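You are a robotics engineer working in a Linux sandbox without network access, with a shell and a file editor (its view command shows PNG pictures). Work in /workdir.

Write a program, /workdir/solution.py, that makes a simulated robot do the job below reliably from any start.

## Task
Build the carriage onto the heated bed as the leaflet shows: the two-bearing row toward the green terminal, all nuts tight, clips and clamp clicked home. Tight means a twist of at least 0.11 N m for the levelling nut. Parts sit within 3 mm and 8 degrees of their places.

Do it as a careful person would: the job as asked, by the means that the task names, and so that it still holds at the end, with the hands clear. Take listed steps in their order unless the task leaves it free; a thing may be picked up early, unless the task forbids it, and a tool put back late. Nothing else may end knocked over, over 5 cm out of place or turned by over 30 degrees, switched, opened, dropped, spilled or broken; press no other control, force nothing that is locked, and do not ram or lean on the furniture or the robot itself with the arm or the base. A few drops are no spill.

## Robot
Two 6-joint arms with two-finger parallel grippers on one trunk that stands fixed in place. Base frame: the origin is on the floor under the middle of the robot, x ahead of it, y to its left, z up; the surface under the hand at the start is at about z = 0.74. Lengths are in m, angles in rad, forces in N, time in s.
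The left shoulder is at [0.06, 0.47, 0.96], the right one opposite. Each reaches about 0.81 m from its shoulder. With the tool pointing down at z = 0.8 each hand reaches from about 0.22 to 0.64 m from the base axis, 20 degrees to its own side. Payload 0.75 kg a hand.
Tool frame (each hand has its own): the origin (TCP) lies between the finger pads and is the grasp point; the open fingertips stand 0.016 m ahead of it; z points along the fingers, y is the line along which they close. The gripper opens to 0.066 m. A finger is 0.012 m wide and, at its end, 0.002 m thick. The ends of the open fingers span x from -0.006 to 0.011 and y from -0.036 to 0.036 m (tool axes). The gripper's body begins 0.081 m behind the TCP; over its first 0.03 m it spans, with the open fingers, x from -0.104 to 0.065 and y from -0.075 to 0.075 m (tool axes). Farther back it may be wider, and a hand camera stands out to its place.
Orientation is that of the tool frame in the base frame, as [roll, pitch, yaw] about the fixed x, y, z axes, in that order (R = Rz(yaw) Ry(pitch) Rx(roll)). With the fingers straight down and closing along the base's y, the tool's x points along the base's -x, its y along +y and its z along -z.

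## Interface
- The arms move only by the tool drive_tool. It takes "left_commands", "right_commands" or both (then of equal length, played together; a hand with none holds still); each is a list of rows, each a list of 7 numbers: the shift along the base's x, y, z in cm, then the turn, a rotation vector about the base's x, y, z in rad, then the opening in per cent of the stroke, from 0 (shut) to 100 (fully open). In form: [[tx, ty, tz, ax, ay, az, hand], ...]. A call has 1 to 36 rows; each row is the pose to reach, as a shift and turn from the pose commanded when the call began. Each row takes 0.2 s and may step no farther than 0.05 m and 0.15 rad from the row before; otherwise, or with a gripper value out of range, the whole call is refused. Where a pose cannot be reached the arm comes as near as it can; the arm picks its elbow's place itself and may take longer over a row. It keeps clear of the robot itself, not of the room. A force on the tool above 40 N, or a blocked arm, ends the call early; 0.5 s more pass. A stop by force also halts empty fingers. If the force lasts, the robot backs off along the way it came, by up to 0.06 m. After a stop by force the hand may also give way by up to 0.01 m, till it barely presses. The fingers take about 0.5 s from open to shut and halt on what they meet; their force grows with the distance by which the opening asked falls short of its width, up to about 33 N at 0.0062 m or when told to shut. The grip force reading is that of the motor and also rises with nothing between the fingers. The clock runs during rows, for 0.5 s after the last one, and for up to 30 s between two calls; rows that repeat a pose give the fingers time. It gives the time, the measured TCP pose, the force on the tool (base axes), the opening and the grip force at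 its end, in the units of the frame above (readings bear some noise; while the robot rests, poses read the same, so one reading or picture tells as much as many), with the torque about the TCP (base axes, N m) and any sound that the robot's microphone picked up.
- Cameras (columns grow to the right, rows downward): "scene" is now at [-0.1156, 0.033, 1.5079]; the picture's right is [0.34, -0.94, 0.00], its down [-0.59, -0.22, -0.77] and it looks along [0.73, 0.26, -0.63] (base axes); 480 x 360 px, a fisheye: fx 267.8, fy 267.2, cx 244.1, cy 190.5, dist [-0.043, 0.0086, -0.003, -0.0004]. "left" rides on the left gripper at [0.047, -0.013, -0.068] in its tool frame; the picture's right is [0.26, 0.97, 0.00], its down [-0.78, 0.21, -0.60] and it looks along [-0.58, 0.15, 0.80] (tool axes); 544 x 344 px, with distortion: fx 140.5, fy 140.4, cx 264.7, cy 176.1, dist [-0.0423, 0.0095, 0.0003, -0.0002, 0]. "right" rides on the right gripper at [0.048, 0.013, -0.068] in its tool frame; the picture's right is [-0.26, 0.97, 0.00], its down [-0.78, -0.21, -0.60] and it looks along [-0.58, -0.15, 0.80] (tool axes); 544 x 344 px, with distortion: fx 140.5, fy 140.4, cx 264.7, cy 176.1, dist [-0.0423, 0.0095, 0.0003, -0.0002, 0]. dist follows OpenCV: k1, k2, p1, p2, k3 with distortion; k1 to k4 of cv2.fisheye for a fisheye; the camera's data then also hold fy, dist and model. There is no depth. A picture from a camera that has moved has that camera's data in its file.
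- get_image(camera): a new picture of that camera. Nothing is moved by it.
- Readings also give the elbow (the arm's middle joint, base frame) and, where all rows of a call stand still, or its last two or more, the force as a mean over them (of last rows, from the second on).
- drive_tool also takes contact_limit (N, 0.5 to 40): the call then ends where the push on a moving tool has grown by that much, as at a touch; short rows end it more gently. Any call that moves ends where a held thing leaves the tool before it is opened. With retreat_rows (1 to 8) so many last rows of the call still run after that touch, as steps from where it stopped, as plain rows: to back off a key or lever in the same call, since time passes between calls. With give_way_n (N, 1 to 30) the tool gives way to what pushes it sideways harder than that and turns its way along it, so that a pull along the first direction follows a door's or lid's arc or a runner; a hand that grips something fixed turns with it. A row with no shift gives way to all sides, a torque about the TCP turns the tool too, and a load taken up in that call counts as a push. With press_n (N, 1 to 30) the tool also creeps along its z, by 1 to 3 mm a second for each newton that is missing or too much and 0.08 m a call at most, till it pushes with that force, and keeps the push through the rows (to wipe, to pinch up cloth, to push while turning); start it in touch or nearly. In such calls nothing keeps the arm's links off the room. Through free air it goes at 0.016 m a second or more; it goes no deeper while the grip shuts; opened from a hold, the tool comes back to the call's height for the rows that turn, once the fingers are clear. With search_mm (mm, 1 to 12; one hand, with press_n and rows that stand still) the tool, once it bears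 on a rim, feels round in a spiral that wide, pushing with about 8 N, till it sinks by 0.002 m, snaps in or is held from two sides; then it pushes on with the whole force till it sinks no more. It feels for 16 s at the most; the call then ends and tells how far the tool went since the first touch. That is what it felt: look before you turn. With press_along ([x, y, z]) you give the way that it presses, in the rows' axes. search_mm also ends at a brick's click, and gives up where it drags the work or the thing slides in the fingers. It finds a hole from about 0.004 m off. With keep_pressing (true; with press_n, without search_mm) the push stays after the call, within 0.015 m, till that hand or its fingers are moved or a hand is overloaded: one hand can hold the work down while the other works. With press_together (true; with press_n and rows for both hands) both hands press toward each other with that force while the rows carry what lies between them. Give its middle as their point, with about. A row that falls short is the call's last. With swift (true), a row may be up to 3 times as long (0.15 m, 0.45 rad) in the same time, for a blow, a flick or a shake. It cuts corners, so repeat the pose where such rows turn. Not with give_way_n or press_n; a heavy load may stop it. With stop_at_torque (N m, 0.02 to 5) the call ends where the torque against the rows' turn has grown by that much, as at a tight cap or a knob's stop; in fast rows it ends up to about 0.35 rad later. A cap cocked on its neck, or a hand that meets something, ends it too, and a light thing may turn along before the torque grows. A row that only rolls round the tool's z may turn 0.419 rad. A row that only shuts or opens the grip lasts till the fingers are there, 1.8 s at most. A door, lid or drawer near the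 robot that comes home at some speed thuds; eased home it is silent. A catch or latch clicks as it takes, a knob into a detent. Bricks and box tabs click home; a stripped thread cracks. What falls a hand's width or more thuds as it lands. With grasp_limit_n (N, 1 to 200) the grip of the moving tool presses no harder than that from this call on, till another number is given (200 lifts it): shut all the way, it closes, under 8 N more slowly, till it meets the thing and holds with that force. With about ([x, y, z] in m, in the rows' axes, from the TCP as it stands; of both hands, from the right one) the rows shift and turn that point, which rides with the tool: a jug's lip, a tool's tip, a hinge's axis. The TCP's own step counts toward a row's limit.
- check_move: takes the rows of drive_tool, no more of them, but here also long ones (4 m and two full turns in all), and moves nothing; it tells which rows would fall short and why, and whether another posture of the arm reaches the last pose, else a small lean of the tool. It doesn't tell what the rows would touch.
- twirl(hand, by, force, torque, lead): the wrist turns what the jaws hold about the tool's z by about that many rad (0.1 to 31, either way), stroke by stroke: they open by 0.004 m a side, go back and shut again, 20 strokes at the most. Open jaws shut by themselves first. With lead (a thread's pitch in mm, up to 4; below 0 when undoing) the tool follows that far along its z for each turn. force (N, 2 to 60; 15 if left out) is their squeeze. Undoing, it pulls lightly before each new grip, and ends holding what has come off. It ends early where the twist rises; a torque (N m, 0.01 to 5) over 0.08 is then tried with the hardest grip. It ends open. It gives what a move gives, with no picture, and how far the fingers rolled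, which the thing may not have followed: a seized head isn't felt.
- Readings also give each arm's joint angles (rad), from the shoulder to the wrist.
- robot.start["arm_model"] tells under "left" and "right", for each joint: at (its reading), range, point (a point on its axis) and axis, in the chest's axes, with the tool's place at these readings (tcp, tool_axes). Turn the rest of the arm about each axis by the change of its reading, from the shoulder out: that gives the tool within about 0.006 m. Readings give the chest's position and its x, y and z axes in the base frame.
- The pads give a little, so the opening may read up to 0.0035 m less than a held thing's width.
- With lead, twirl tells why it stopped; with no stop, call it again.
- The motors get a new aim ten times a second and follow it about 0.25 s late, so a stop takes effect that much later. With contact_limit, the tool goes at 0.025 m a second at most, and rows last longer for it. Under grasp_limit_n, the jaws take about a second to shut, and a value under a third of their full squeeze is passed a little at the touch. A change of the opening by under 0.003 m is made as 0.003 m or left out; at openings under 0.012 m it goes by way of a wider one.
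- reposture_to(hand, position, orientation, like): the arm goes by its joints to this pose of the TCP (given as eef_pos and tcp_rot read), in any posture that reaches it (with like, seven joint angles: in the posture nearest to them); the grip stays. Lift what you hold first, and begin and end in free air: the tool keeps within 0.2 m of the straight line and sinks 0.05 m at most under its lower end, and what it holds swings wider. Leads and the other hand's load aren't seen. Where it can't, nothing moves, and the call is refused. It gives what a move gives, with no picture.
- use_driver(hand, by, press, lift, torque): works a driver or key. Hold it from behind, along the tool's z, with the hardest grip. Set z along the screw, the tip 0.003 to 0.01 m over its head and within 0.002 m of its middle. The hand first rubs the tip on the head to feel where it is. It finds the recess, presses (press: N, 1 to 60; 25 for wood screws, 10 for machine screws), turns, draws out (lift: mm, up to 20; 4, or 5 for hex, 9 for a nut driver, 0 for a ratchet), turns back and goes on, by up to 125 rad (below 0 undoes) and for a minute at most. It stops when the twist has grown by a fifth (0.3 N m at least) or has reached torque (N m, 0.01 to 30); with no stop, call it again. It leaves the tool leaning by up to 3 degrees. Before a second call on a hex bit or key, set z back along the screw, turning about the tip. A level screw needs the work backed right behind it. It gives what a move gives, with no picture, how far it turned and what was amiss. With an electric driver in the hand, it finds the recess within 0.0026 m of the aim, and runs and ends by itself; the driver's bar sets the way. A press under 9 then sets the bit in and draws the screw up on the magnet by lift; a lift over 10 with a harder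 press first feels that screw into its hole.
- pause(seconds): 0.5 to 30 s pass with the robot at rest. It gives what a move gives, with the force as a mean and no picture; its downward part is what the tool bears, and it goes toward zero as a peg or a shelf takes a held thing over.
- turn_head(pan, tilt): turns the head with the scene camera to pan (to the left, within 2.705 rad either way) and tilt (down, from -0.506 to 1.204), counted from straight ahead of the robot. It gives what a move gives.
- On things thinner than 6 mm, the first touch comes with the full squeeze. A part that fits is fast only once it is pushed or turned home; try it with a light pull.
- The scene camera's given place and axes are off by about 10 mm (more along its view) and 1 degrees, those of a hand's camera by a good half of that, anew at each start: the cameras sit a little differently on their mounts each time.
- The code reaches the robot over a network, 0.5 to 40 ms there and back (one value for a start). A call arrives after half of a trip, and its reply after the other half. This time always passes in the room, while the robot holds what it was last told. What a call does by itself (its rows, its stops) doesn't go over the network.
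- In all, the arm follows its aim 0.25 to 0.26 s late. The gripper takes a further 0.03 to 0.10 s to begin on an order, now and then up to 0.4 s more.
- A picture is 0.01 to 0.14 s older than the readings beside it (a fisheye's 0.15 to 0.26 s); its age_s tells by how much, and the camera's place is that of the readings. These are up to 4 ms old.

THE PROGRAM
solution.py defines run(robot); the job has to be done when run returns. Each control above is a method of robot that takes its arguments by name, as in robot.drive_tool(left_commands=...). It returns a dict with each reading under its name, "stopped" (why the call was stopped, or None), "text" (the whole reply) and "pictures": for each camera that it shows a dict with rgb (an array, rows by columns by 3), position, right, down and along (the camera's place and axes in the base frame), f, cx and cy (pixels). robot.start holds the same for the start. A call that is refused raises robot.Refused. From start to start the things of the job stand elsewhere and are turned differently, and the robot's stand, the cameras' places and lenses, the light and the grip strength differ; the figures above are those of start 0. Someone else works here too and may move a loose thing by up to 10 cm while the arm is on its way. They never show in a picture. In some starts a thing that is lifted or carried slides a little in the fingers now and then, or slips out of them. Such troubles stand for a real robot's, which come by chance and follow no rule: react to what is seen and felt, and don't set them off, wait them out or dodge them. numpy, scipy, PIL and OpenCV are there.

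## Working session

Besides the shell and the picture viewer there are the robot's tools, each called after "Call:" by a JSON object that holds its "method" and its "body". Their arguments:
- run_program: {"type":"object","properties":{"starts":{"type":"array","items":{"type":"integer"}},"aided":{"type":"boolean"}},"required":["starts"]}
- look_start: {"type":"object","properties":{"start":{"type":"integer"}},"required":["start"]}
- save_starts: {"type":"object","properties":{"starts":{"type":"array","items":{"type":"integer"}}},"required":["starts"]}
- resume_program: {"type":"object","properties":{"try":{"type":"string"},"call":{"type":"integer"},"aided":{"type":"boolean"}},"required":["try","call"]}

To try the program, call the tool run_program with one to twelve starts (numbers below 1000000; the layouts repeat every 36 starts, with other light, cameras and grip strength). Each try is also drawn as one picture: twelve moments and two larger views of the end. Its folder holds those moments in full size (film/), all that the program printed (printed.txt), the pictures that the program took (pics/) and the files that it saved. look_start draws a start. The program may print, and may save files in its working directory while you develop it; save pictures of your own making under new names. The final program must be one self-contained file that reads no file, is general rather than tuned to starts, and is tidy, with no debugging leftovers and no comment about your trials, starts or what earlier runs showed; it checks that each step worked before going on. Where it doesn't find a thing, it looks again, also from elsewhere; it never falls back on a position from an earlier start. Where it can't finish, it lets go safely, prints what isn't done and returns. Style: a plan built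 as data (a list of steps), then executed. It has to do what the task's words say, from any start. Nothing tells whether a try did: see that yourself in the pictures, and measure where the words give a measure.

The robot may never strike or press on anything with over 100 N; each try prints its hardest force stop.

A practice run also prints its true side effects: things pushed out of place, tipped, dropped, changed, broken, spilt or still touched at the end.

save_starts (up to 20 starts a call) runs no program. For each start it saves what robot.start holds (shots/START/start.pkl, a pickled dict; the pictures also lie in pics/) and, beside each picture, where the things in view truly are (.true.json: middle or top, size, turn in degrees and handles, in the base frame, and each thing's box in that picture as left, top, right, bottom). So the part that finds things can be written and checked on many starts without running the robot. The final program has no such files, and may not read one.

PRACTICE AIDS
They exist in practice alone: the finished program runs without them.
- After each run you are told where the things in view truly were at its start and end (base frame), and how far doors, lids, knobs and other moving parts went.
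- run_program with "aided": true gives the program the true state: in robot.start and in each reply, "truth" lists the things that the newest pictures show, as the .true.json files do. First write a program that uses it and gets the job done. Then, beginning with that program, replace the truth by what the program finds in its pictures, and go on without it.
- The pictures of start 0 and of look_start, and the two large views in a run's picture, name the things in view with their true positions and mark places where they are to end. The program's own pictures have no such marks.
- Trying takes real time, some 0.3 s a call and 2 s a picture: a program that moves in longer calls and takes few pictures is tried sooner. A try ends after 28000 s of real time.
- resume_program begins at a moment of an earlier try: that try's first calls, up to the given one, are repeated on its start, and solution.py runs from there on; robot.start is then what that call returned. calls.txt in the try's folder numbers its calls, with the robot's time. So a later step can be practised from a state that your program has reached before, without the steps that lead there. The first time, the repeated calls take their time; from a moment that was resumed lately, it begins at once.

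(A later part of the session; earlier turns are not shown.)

View /tmp/lay.png

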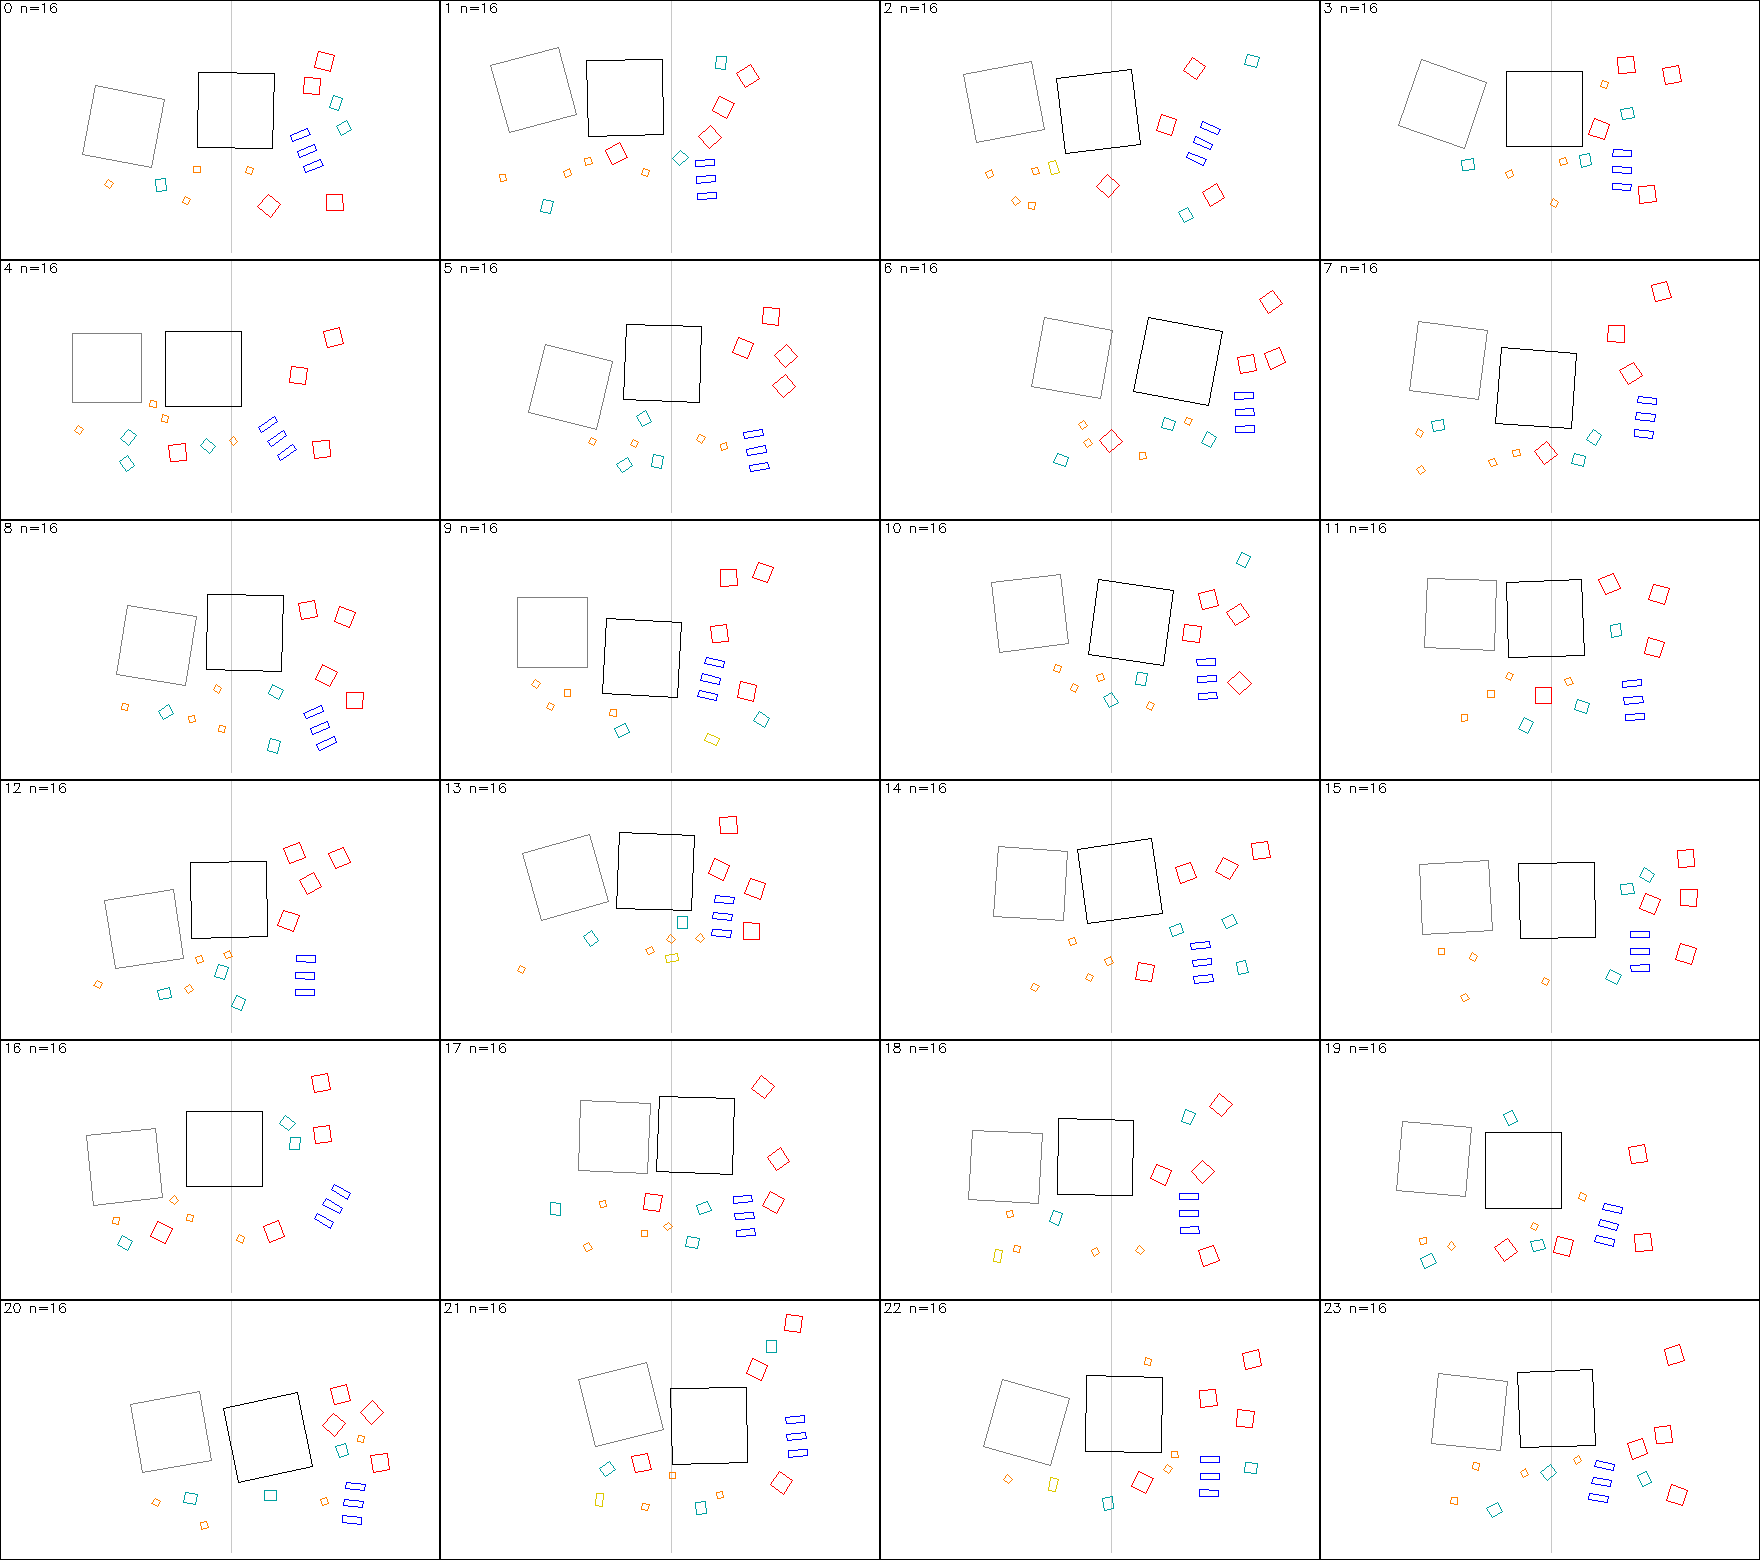

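```bash
cd /workdir; mkdir -p dev; cat > dev/cam.py <<'E'
import numpy as np, cv2
def Kof(p): return np.array([[p['f'],0,p['cx']],[0,p['fy'],p['cy']],[0,0,1.]])
def Rof(p):
    R=np.array([p['right'],p['down'],p['along']],float).T
    u,_,v=np.linalg.svd(R); return u@v
def rays(p,uv):
    uv=np.asarray(uv,float).reshape(-1,1,2)
    if p['model']=='fisheye': n=cv2.fisheye.undistortPoints(uv,Kof(p),np.array(p['dist'],float))
    else: n=cv2.undistortPointsIter(uv,Kof(p),np.array(p['dist'],float),None,None,(3,50,1e-9))
    n=n.reshape(-1,2); return np.c_[n,np.ones(len(n))]@Rof(p).T
def onplane(p,uv,z):
    d=rays(p,uv); o=np.array(p['position']); return o+d*((z-o[2])/d[:,2:3])
def proj(p,X):
    c=(np.asarray(X,float).reshape(-1,3)-np.array(p['position']))@Rof(p)
    if p['model']=='fisheye': return cv2.fisheye.projectPoints(c.reshape(-1,1,3),np.zeros(3),np.zeros(3),Kof(p),np.array(p['dist'],float))[0].reshape(-1,2)
    return cv2.projectPoints(c,np.zeros(3),np.zeros(3),Kof(p),np.array(p['dist'],float))[0].reshape(-1,2)
E
cd dev; python3 -c "
from cam import *
import pickle
d=pickle.load(open('../shots/0/start.pkl','rb'))
p=d['pictures']['left']
print(onplane(p,np.array([[562,596],[870,672]])/3,0.74))
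p=d['pictures']['scene']
print(onplane(p,np.array([[260,205],[345,222]]),0.74))
"
cd ..; cat > solution.py <<'E'
import numpy as np, pickle
from scipy.spatial.transform import Rotation as Rot
DOWN=np.diag([-1.,1,-1])
def ori(yaw=0,tilt=0):
    return Rot.from_euler('z',yaw).as_matrix()@Rot.from_euler('y',-tilt).as_matrix()@DOWN
class Arm:
    def __init__(s,robot,side):
        s.r=robot;s.side=side;s.last=robot.start
        s.p,s.R=s.read()
    def read(s):
        return np.array(s.last[s.side+'_eef_pos']),Rot.from_euler('xyz',s.last[s.side+'_tcp_rot']).as_matrix()
    def go(s,p,R,grip=100,**kw):
        d=np.array(p)-s.p; rv=Rot.from_matrix(R@s.R.T).as_rotvec()
        n=int(max(1,np.ceil(np.linalg.norm(d)/0.03),np.ceil(np.linalg.norm(rv)/0.12)))
        rows=[[*(d*100*k/n),*(rv*k/n),grip] for k in range(1,n+1)]
        rows+=[rows[-1]]*2
        s.last=s.r.drive_tool(**{s.side+'_commands':rows},**kw)
        s.p=np.array(p,float);s.R=R
        q,Q=s.read()
        print('go',s.side,np.round(p,4),'err',np.round((q-s.p)*1000,1),np.round(np.degrees(Rot.from_matrix(Q@R.T).as_rotvec()),1),s.last['stopped'],list(s.last.get('pictures',{})))
        return s.last
def run(robot):
    L=Arm(robot,'left');Rr=Arm(robot,'right')
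    print(robot.start.get('truth'))
    r=L.go([0.5,0.05,0.95],ori(0,0.5)); print(r['text']); print(r.keys())
    r=robot.get_image(camera='left'); print(r['text']); print(r.keys())
    for p,t in [([0.62,0.1,0.92],0.6),([0.68,0.15,0.92],0.6),([0.68,0.05,0.92],0.6),([0.68,0.15,0.85],0.6),([0.68,0.05,0.85],0.6),([0.68,-0.03,0.85],0.6),([0.68,-0.03,0.92],0.6)]:
        L.go(p,ori(0,t)); robot.get_image(camera='left')
E
```

```text
[[ 0.67384167 -0.07496641  0.74      ]
 [ 0.72746     0.30401815  0.74      ]]
[[ 0.69981181  0.25651452  0.74      ]
 [ 0.71634476 -0.11396587  0.74      ]]
```

```bash
cd /workdir; python3 - <<'E'
s=open('solution.py').read()
i=s.index('    for p,t in')
s=s[:i]+'''    for p,t in [([0.60,0.08,0.92],0.6),([0.67,0.17,0.94],0.6),([0.67,0.05,0.94],0.6),([0.67,-0.04,0.94],0.6),([0.65,-0.04,0.86],0.5),([0.65,0.06,0.86],0.5),([0.65,0.17,0.86],0.5),([0.64,0.17,0.83],0.3),([0.64,0.06,0.83],0.3),([0.64,-0.04,0.83],0.3)]:
        L.go(p,ori(0,t)); robot.get_image(camera='left')
'''
open('solution.py','w').write(s)
E
```

```text
(no output)
```

Call:
{"method": "run_program", "body": {"starts": [0], "aided": true}}

```text
start 0: the program ran to its end; ended at 17 s after 22 calls; force stops 0; side effects: none; picture: runs/004_start0/film.png
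truly, at the start (base frame, m): heated bed middle [0.537, -0.011, 0.76], turned -91.0 degrees; carriage plate middle [0.498, 0.256, 0.762], turned -101.0 degrees; silicone spacer middle [0.322, 0.106, 0.749], turned -26.0 degrees; silicone spacer middle [0.396, 0.081, 0.749], turned -180.0 degrees; silicone spacer middle [0.394, -0.044, 0.749], turned 157.0 degrees; silicone spacer middle [0.362, 0.29, 0.749], turned 53.0 degrees; linear bearing middle [0.404, -0.196, 0.752], turned -158.0 degrees; linear bearing middle [0.441, -0.181, 0.752], turned -158.0 degrees; linear bearing middle [0.478, -0.165, 0.752], turned -158.0 degrees; levelling nut middle [0.31, -0.091, 0.748], turned -40.0 degrees; levelling nut middle [0.318, -0.247, 0.748], turned 1.0 degrees; levelling nut middle [0.595, -0.193, 0.748], turned 178.0 degrees; levelling nut middle [0.654, -0.222, 0.748], turned -15.0 degrees; bearing clip middle [0.359, 0.166, 0.747], turned 5.0 degrees; bearing clip middle [0.495, -0.269, 0.747], turned -59.0 degrees; bearing clip middle [0.555, -0.25, 0.747], turned -18.0 degrees
truly, at the end (base frame, m): heated bed middle [0.537, -0.011, 0.76], turned -91.0 degrees; carriage plate middle [0.498, 0.256, 0.762], turned -101.0 degrees; silicone spacer middle [0.322, 0.106, 0.749], turned -26.0 degrees; silicone spacer middle [0.396, 0.081, 0.749], turned -180.0 degrees; silicone spacer middle [0.394, -0.044, 0.749], turned 157.0 degrees; silicone spacer middle [0.362, 0.29, 0.749], turned 53.0 degrees; linear bearing middle [0.404, -0.196, 0.752], turned -158.0 degrees; linear bearing middle [0.441, -0.181, 0.752], turned -158.0 degrees; linear bearing middle [0.478, -0.165, 0.752], turned -158.0 degrees; levelling nut middle [0.31, -0.091, 0.748], turned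 -40.0 degrees; levelling nut middle [0.318, -0.247, 0.748], turned 1.0 degrees; levelling nut middle [0.595, -0.193, 0.748], turned 178.0 degrees; levelling nut middle [0.654, -0.222, 0.748], turned -15.0 degrees; bearing clip middle [0.359, 0.166, 0.747], turned 5.0 degrees; bearing clip middle [0.495, -0.269, 0.747], turned -59.0 degrees; bearing clip middle [0.555, -0.25, 0.747], turned -18.0 degrees
re': [0.495, -0.269, 0.747], 'size': [0.014, 0.029, 0.024], 'yaw': -59.0, 'tilt': 90, 'foot_top_z': [0.74, 0.754]}, {'name': 'bearing clip', 'centre': [0.555, -0.25, 0.747], 'size': [0.014, 0.029, 0.024], 'yaw': -18.0, 'tilt': 90, 'foot_top_z': [0.74, 0.754]}]
go left [0.5  0.05 0.95] err [-3.7  1.2 -3. ] [ 0.2  0.7 -0.8] None []
clock: 2.1
left_eef_pos: [0.4963, 0.0512, 0.947]
left_tcp_rot: [3.137, 0.488, 3.126]
left_ft_force: [-8.7, 10.9, -1.9]
left_mean force: [-8.61, 9.98, -1.96]
left_ft_torque: [0.08, 0.16, 0.0]
left_width: 0.0659
left_grasp_force: 0.0
left_joint angles: [0.885, 0.716, 0.0, 0.935, -0.4, 1.192, 0.963]
left_elbow: [0.2129, 0.283, 1.1471]
right_eef_pos: [0.3303, -0.2557, 1.0774]
right_tcp_rot: [-3.131, -0.018, -3.138]
right_ft_force: [-1.4, 0.1, -1.0]
right_mean force: [-0.88, -0.21, -0.27]
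right_ft_torque: [-0.06, -0.02, -0.04]
right_width: 0.0659
right_grasp_force: 0.1
right_joint angles: [0.668, -0.033, 0.0, 1.553, 0.003, 1.642, 0.665]
right_elbow: [0.0992, -0.439, 1.262]
left joints allow a turn about the tool's z of: [4.014, -2.094]
chest position: [-0.0001, 0.0001, 0.9603]
chest axes: [[1.0, 0.0, 0.0], [0.0, 1.0, 0.0], [0.0, 0.0, 1.0]]
head pan, tilt: [0.347, 0.684]
dict_keys(['stopped', 'text', 'clock', 'left_eef_pos', 'left_tcp_rot', 'left_ft_force', 'left_mean force', 'left_ft_torque', 'left_width', 'left_grasp_force', 'left_joint angles', 'left_elbow', 'right_eef_pos', 'right_tcp_rot', 'right_ft_force', 'right_mean force', 'right_ft_torque', 'right_width', 'right_grasp_force', 'right_joint angles', 'right_elbow', "left joints allow a turn about the tool's z of", 'chest position', 'chest axes', 'head pan, tilt', 'truth', 'pictures'])
taken
dict_keys(['stopped', 'text', 'taken', 'truth', 'pictures'])
go left [0.6  0.08 0.92] err [-2.6  1.3 -4.2] [-0.1  0.7 -0.4] None []
go left [0.67 0.17 0.94] err [-1.6  2.1 -5.2] [-0.1  0.7 -0.4] None []
go left [0.67 0.05 0.94] err [ -1.  104.9  -5.7] [-0.1  0.7 -0.4] None []
go left [ 0.67 -0.04  0.94] err [ -1.  194.9  -6.2] [-0.1  0.7 -0.4] None []
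go left [ 0.65 -0.04  0.86] err [ -5.5 197.3 -21.1] [ 0.5  1.8 -0.2] None []
go left [0.65 0.06 0.86] err [ -5.7 194.  -15.8] [ 0.   1.5 -0.4] None []
go left [0.65 0.17 0.86] err [ -5.5 193.3 -12.4] [-0.5  1.7 -0.2] None []
go left [0.64 0.17 0.83] err [ -8.1 191.1  -0.9] [-1.   0.7 -0.4] None []
go left [0.64 0.06 0.83] err [ -6.2 192.4  -2.8] [-0.7  0.7 -0.6] None []
go left [ 0.64 -0.04  0.83] err [ -6.3 198.6  -3.9] [-0.6  0.7 -0.8] None []
```

```bash
cd /workdir; ls -R runs/004_start0 | head -70; cat runs/004_start0/calls.txt | cut -c1-250
```

```text
runs/004_start0:
calls.txt
film
film.png
pics
printed.txt
solution.py

runs/004_start0/film:
00_0s.png
01_0s.png
02_6s.png
03_6s.png
04_6s.png
05_6s.png
06_12s.png
07_12s.png
08_12s.png
09_12s.png
10_17s.png
11_17s.png

runs/004_start0/pics:
000_left.json
000_left.png
000_right.json
000_right.png
000_scene.json
000_scene.png
002_left.json
002_left.png
004_left.json
004_left.png
007_left.json
007_left.png
009_left.json
009_left.png
011_left.json
011_left.png
013_left.json
013_left.png
015_left.json
015_left.png
018_left.json
018_left.png
020_left.json
020_left.png
022_left.json
022_left.png
024_left.json
024_left.png
1 2.1 s drive_tool
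2 2.2 s get_image
3 3.9 s drive_tool
4 3.9 s get_image
5 5.7 s drive_tool
6 5.7 s get_image
7 6.4 s drive_tool
8 6.4 s get_image
9 7.2 s drive_tool
10 7.2 s get_image
11 8.8 s drive_tool
12 8.8 s get_image
13 10.5 s drive_tool
14 10.6 s get_image
15 12.3 s drive_tool
16 12.3 s get_image
17 13.7 s drive_tool
18 13.7 s get_image
19 15.4 s drive_tool
20 15.4 s get_image
21 16.8 s drive_tool
22 16.8 s get_image
```

View /workdir/runs/004_start0/film.png

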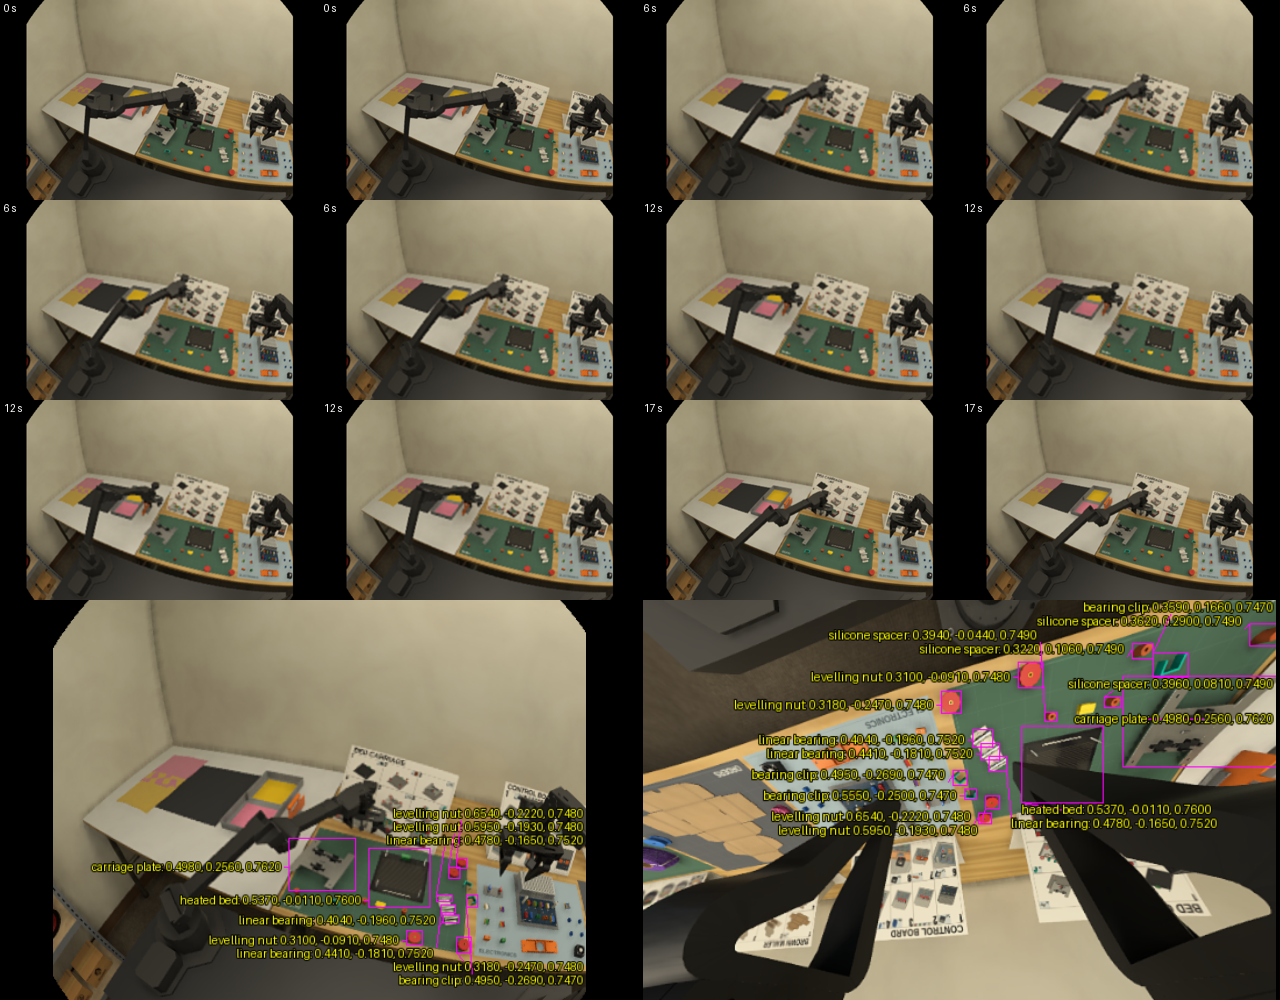

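```bash
cd /workdir; cat > dev/mont.py <<'E'
import sys,cv2,numpy as np
# mont.py out scale cols [crop=x0,y0,x1,y1] [rot] files...
out,sc,cols=sys.argv[1],float(sys.argv[2]),int(sys.argv[3]); a=sys.argv[4:]
crop=None;rot=False
if a[0].startswith('crop='): crop=[int(v) for v in a[0][5:].split(',')]; a=a[1:]
if a[0]=='rot': rot=True;a=a[1:]
ims=[]
for f in a:
    im=cv2.imread(f)
    if crop: im=im[crop[1]:crop[3],crop[0]:crop[2]]
    if rot: im=im[::-1,::-1]
    im=cv2.resize(im,None,fx=sc,fy=sc,interpolation=cv2.INTER_CUBIC)
    cv2.putText(im,f.split('/')[-1][:-4],(3,14),0,0.5,(0,255,255),1); ims.append(im)
h=max(i.shape[0] for i in ims);w=max(i.shape[1] for i in ims)
ims=[cv2.copyMakeBorder(i,0,h-i.shape[0],0,w-i.shape[1],0) for i in ims]
while len(ims)%cols: ims.append(np.zeros_like(ims[0]))
cv2.imwrite(out,np.vstack([np.hstack(ims[i:i+cols]) for i in range(0,len(ims),cols)]))
E
P=runs/004_start0/pics; python3 dev/mont.py /tmp/m.png 1.6 2 rot $P/004_left.png $P/007_left.png $P/022_left.png $P/024_left.png
```

```text
(no output)
```

View /tmp/m.png

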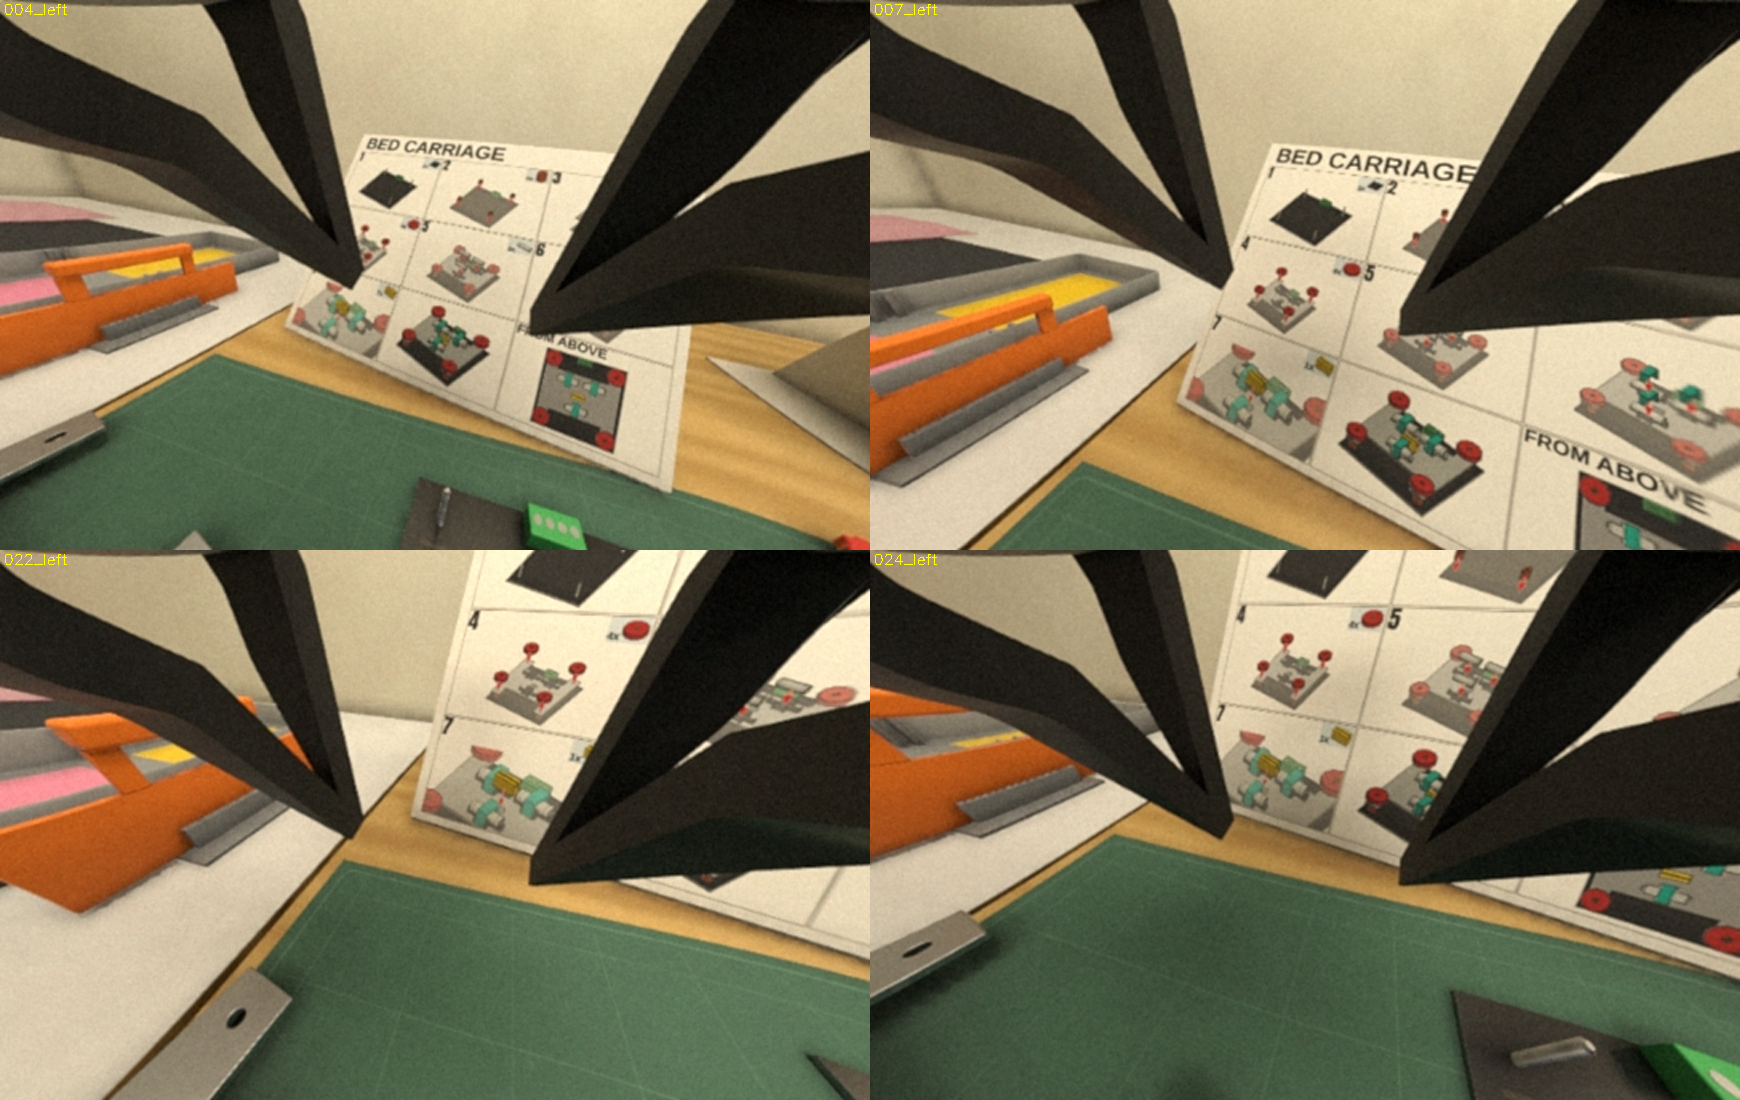

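```bash
cd /workdir/dev; python3 - <<'E'
import pickle,numpy as np
from scipy.spatial.transform import Rotation as Rot
np.set_printoptions(precision=4,suppress=True,linewidth=150)
for s in [0,1,5,17]:
  d=pickle.load(open(f'../shots/{s}/start.pkl','rb'))
  print(s,d['chest position'],d['chest axes'])
  for side in ['left','right']:
    m=d['arm_model'][side]
    P=np.array(m['point']);A=np.array(m['axis']);t=np.array(m['tcp']);R=np.array(m['tool_axes']).T
    for i in range(7):
        if i==2: continue
        r=Rot.from_rotvec(-m['at'][i]*A[i]/np.linalg.norm(A[i]))
        P[i+1:]=r.apply(P[i+1:]-P[i])+P[i] if i<6 else P[i+1:]
        if i<6: A[i+1:]=r.apply(A[i+1:])
        t=r.apply(t-P[i])+P[i];R=r.as_matrix()@R
    if s==0: print(side);print(np.c_[P,A]);print(R)
    print(side,t,P[3],P[5])
    p=d['pictures'][side]
    Rt=Rot.from_euler('xyz',d[side+'_tcp_rot']).as_matrix()
    print('  cam',Rt.T@(p['position']-np.array(d[side+'_eef_pos'])),Rt.T@p['right'],Rt.T@p['along'],p['f'],p['fy'],p['cx'],p['cy'],p['dist'])
E
```

```text
0 [-0.0001, 0.0001, 0.9603] [[1.0, 0.0004, 0.0], [-0.0004, 1.0, 0.0], [0.0, 0.0, 1.0]]
left
[[ 0.06    0.47   -0.048   0.      0.     -1.    ]
 [ 0.06    0.47    0.      0.      1.      0.    ]
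 [ 0.06    0.47    0.      0.      0.      0.    ]
 [ 0.1195  0.47    0.3     0.      1.     -0.    ]
 [ 0.1194  0.47    0.5001  0.      0.     -1.    ]
 [ 0.1194  0.47    0.6    -0.      1.      0.    ]
 [ 0.1194  0.4699  0.7047  0.     -0.     -1.    ]]
[[ 1.      0.0009 -0.0008]
 [-0.0008  1.      0.    ]
 [ 0.0008 -0.0001  1.    ]]
left [0.1193 0.47   0.7998] [0.1195 0.47   0.3   ] [0.1194 0.47   0.6   ]
  cam [ 0.0466 -0.0122 -0.0676] [ 0.2561  0.9667 -0.0011] [-0.5764  0.1535  0.8027] 140.5 140.4 264.7 176.1 [-0.0423  0.0095  0.0003 -0.0002  0.    ]
right
[[ 0.06   -0.47   -0.0481  0.      0.      1.    ]
 [ 0.06   -0.47    0.      0.0001  1.      0.    ]
 [ 0.06   -0.47    0.      0.      0.      0.    ]
 [ 0.1196 -0.47    0.3     0.0001  1.     -0.    ]
 [ 0.1196 -0.47    0.4999  0.     -0.      1.    ]
 [ 0.1196 -0.47    0.6     0.      1.     -0.    ]
 [ 0.1196 -0.47    0.7047 -0.0001  0.      1.    ]]
[[ 1.     -0.0008 -0.0009]
 [ 0.0008  1.      0.    ]
 [ 0.0009  0.      1.    ]]
right [ 0.1195 -0.47    0.7997] [ 0.1196 -0.47    0.3   ] [ 0.1196 -0.47    0.6   ]
  cam [ 0.0466  0.0126 -0.0677] [-0.2569  0.9665 -0.0021] [-0.5768 -0.1515  0.8027] 140.5 140.4 264.7 176.1 [-0.0423  0.0095  0.0003 -0.0002  0.    ]
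1 [0.0, -0.0, 0.96] [[1.0, 0.0, 0.0], [0.0, 1.0, 0.0], [0.0, 0.0, 1.0]]
left [0.1195 0.47   0.7998] [0.1196 0.4701 0.3   ] [0.1196 0.47   0.6   ]
  cam [ 0.047  -0.013  -0.0677] [0.2545 0.967  0.0013] [-0.5762  0.1507  0.8033] 140.5 140.4 264.7 176.1 [-0.0423  0.0095  0.0003 -0.0002  0.    ]
right [ 0.1194 -0.47    0.7998] [ 0.1195 -0.47    0.3   ] [ 0.1195 -0.4701  0.6   ]
  cam [ 0.0474  0.0119 -0.0676] [-0.2579  0.9663  0.0004] [-0.5764 -0.1542  0.8026] 140.5 140.4 264.7 176.1 [-0.0423  0.0095  0.0003 -0.0002  0.    ]
5 [0.0, 0.0, 0.9602] [[1.0, 0.0, 0.0], [0.0, 1.0, 0.0], [0.0, 0.0, 1.0]]
left [0.1196 0.47   0.7998] [0.1195 0.47   0.3   ] [0.1196 0.47   0.6001]
  cam [ 0.0485 -0.0123 -0.0677] [0.2567 0.9665 0.002 ] [-0.5776  0.1517  0.802 ] 140.5 140.4 264.7 176.1 [-0.0423  0.0095  0.0003 -0.0002  0.    ]
right [ 0.1195 -0.4701  0.7998] [ 0.1196 -0.4701  0.3   ] [ 0.1195 -0.47    0.6   ]
  cam [ 0.0481  0.0132 -0.0678] [-0.2547  0.967   0.0024] [-0.5769 -0.154   0.8022] 140.5 140.4 264.7 176.1 [-0.0423  0.0095  0.0003 -0.0002  0.    ]
17 [-0.0002, -0.0, 0.9599] [[1.0, 0.0, 0.0], [0.0, 1.0, 0.0], [0.0, 0.0, 1.0]]
left [0.1195 0.47   0.7997] [0.1196 0.4699 0.3   ] [0.1196 0.47   0.6   ]
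  cam [ 0.0477 -0.0122 -0.0676] [0.2545 0.9671 0.0008] [-0.5769  0.151   0.8027] 140.5 140.4 264.7 176.1 [-0.0423  0.0095  0.0003 -0.0002  0.    ]
right [ 0.1194 -0.4699  0.7998] [ 0.1196 -0.47    0.3   ] [ 0.1195 -0.47    0.6   ]
  cam [ 0.0477  0.0133 -0.0679] [-0.2567  0.9665 -0.0002] [-0.5768 -0.153   0.8024] 140.5 140.4 264.7 176.1 [-0.0423  0.0095  0.0003 -0.0002  0.    ]
```

```bash
cd /workdir; python3 - <<'E'
import pickle,numpy as np,cv2
ims=[]
for s in range(12):
  d=pickle.load(open(f'shots/{s}/start.pkl','rb'))
  im=d['pictures']['left']['rgb'][:,:,::-1].copy()
  cv2.putText(im,str(s),(3,14),0,0.5,(0,255,255),1)
  ims.append(im)
cv2.imwrite('/tmp/m.png',np.vstack([np.hstack(ims[i:i+3]) for i in range(0,12,3)]))
print(set((str(pickle.load(open(f'shots/{s}/start.pkl','rb'))['pictures'][c]['f'])) for s in range(36) for c in ['left','right','scene']))
E
```

```text
{'140.5', '267.8'}
```

View /tmp/m.png

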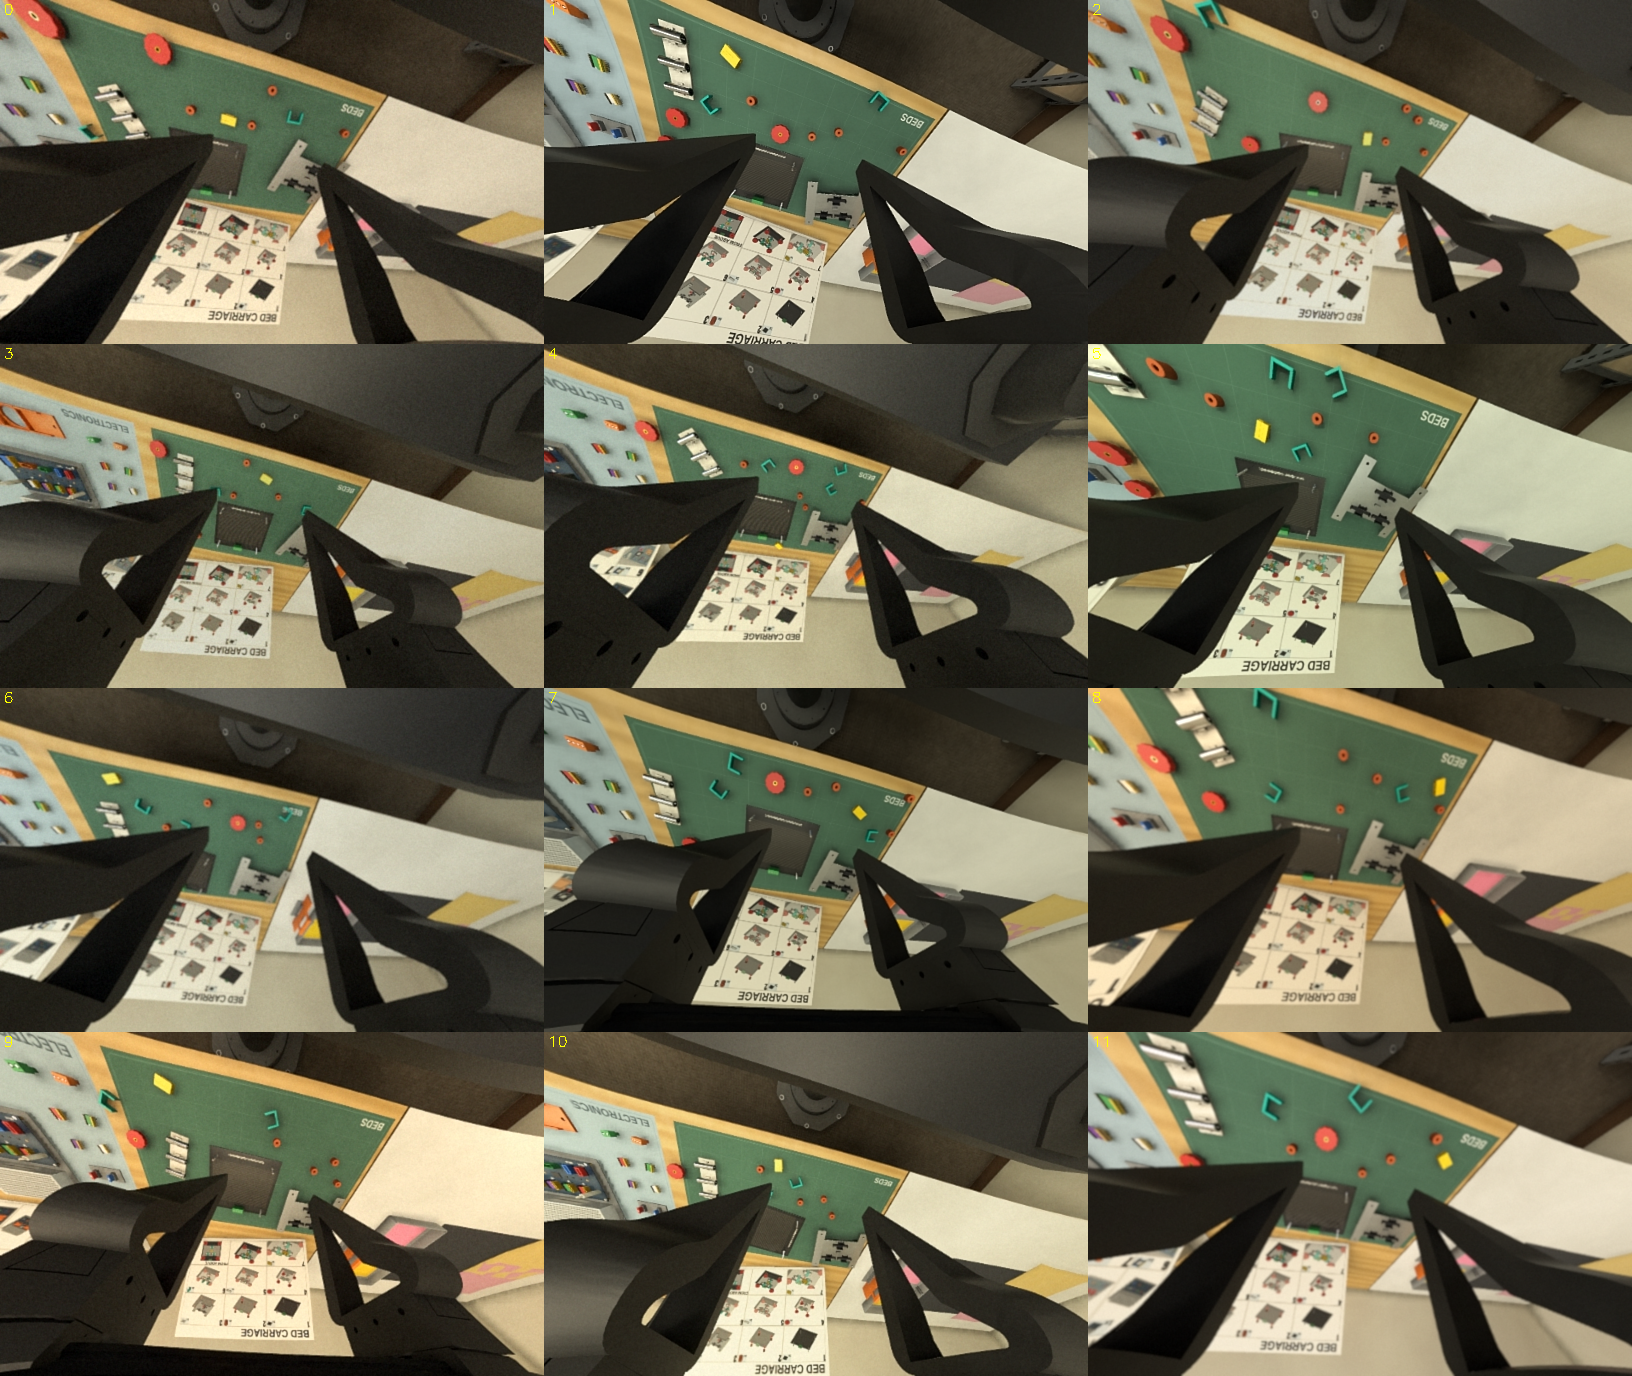

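```bash
cd /workdir; cat > dev/base.py <<'E'
import numpy as np, pickle
from scipy.spatial.transform import Rotation as Rot
np.set_printoptions(precision=4,suppress=True,linewidth=160)
DOWN=np.diag([-1.,1,-1])
SIGN={'left':-1,'right':1}
def Rz(a): c,s=np.cos(a),np.sin(a); return np.array([[c,-s,0],[s,c,0],[0,0,1.]])
def Ry(a): c,s=np.cos(a),np.sin(a); return np.array([[c,0,s],[0,1.,0],[-s,0,c]])
def rotv(v): return Rot.from_rotvec(v).as_matrix()
def vec(R): return Rot.from_matrix(R).as_rotvec()
def shoulder(side): return np.array([0.06,-0.47*SIGN[side],0.96])
def fk(side,a):
    R0=Rz(a[0]);R1=R0@Ry(a[1]);R2=R0@Ry(a[1]+a[2])
    W=shoulder(side)+R1@[0.0595,0,0.3]+R2@[0,0,0.3]
    R=R2@Rz(a[3])@Ry(a[4])@Rz(a[5])
    return W+R[:,2]*0.1998,R
L1=np.hypot(0.0595,0.3);A1=np.arctan2(0.0595,0.3)
def ik(side,p,R):
    w=np.array(p)-R[:,2]*0.1998-shoulder(side)
    a0=np.arctan2(w[1],w[0]);r=np.hypot(w[0],w[1]);d=np.linalg.norm(w)
    c=(d*d-L1*L1-0.09)/(2*L1*0.3)
    if abs(c)>1: return None
    e=np.arccos(c)
    a1=np.arctan2(r,w[2])-np.arctan2(0.3*np.sin(e),L1+0.3*np.cos(e))-A1;a2=e+A1
    M=(Rz(a0)@Ry(a1+a2)).T@R
    a4=np.arccos(np.clip(M[2,2],-1,1));a3=np.arctan2(M[1,2],M[0,2]);a5=np.arctan2(M[2,1],-M[2,0])
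    return np.array([a0,a1,a2,a3,a4,a5])
LO=np.array([-3.05,-1.81,0.035,-3.05,-1.83,-3.05]);HI=np.array([3.05,1.2217,3.1,3.05,2.199,3.05])
def ok(side,p,R,m=0.04):
    a=ik(side,p,R)
    return a is not None and (a>LO+m).all() and (a<HI-m).all() and a[2]>0.4
def ori(yaw=0,tilt=0,az=None):
    if az is None: az=yaw
    return rotv(np.array([np.sin(az),-np.cos(az),0])*tilt)@Rz(yaw)@DOWN
def outward(side,p):
    d=np.array(p)-shoulder(side); return np.arctan2(d[1],d[0])
def lean(side,p,yaw,tilt0=0):
    for t in np.arange(tilt0,1.3,0.02):
        R=ori(yaw,t,outward(side,p))
        if ok(side,p,R): return R
    raise ValueError(('unreachable',side,p,yaw))
LOG=[]
class Arm:
    def __init__(s,robot,side):
        s.r=robot;s.side=side;s.last=robot.start;s.grip=100
        s.p,s.R=s.read()
    def read(s):
        return np.array(s.last[s.side+'_eef_pos']),Rot.from_euler('xyz',s.last[s.side+'_tcp_rot']).as_matrix()
    def go(s,p,R,grip=None,step=0.03,hold=2,**kw):
        if grip is not None: s.grip=grip
        d=np.array(p)-s.p; rv=vec(R@s.R.T)
        a,b=ik(s.side,s.p,s.R),ik(s.side,p,R)
        if a is not None and b is not None and np.abs(a-b).max()>0.5:
            n=int(np.ceil(max(np.abs(a-b).max()/0.09,np.linalg.norm(d)/0.025,np.linalg.norm(rv)/0.1)))
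            path=[fk(s.side,a+(b-a)*k/n) for k in range(1,n+1)]
        else:
            n=int(max(1,np.ceil(np.linalg.norm(d)/step),np.ceil(np.linalg.norm(rv)/0.12)))
            path=[(s.p+d*k/n,rotv(rv*k/n)@s.R) for k in range(1,n+1)]
        path+=[path[-1]]*hold
        for i in range(0,len(path),18):
            rows=[[*((q-s.p)*100),*vec(Q@s.R.T),s.grip] for q,Q in path[i:i+18]]
            s.last=s.r.drive_tool(**{s.side+'_commands':rows},**kw)
            s.p,s.R=path[i:i+18][-1]
            if s.last['stopped']: print(s.last['text']); break
        q,Q=s.read()
        print('go',s.side,np.round(p,4),'err',np.round((q-s.p)*1000,1),np.round(np.degrees(vec(Q@R.T)),1),'F',s.last[s.side+'_ft_force'],'w',s.last[s.side+'_width'],s.last['stopped'])
        LOG.append(('go',s.side,s.p,s.R,{k:v for k,v in s.last.items() if k!='pictures'}))
        return s.last
    def pic(s,cam=None):
        r=s.r.get_image(camera=cam or s.side)
        LOG.append(('pic',s.side,s.p,s.R,{k:v for k,v in s.last.items() if k!='pictures'},r['pictures'][cam or s.side],r.get('truth')))
        return r['pictures'][cam or s.side]
def save(): pickle.dump(LOG,open('log.pkl','wb'))
E
cat > dev/e1.py <<'E'
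def run(robot):
    L=Arm(robot,'left');R=Arm(robot,'right')
    def look(A,p,yaw,t=0,az=None):
        Q=lean(A.side,p,yaw,t) if az is None else ori(yaw,t,az)
        assert ok(A.side,p,Q),(p,yaw)
        A.go(p,Q);A.pic()
    try:
        R.go([0.35,-0.35,0.95],ori(0))
        for yaw in [0,-1.2,1.2]:
            look(L,[0.498,0.256,0.84],yaw)
        look(L,[0.498,0.256,0.80],1.57)
        look(L,[0.498,0.256,0.80],0)
        look(L,[0.498,0.256,0.80],-1.57)
        look(L,[0.46,0.256,0.84],0)
        look(L,[0.39,0.23,0.81],0)
        look(L,[0.39,0.23,0.78],0,0.5,0)
        look(L,[0.359,0.166,0.79],0)
        look(L,[0.359,0.166,0.79],-1.5)
        look(L,[0.39,0.04,0.79],-1.5)
        look(L,[0.39,0.04,0.79],0)
        look(L,[0.39,0.04,0.79],1.0)
        look(L,[0.46,0.03,0.83],0)
        look(L,[0.52,0.03,0.83],-0.8)
        look(L,[0.52,0.03,0.88],-0.8)
        L.go([0.35,0.3,0.95],ori(0))
        look(R,[0.31,-0.091,0.85],0)
        look(R,[0.31,-0.091,0.79],0)
        look(R,[0.31,-0.091,0.78],0.9,0.6,0.9)
        look(R,[0.38,-0.15,0.85],0)
        look(R,[0.43,-0.185,0.80],0.38)
        look(R,[0.43,-0.185,0.80],1.9)
        look(R,[0.495,-0.269,0.79],0.5)
        look(R,[0.495,-0.269,0.79],-1)
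        look(R,[0.595,-0.193,0.79],0.5,0.5)
        look(R,[0.50,-0.05,0.84],0.8)
    finally: save()
E
cat dev/base.py dev/e1.py > solution.py; cd dev; cat > fake.py <<'E'
import sys,pickle,numpy as np
sys.path.insert(0,'/workdir')
import solution,os
os.chdir('/tmp')
class F:
    start=pickle.load(open(f'/workdir/shots/{sys.argv[1] if len(sys.argv)>1 else 0}/start.pkl','rb'))
    def __getattr__(s,n): return lambda **k: s.start
solution.print=lambda *a:None
solution.run(F())
print('ok')
E
python3 fake.py
```

```text
ok
```

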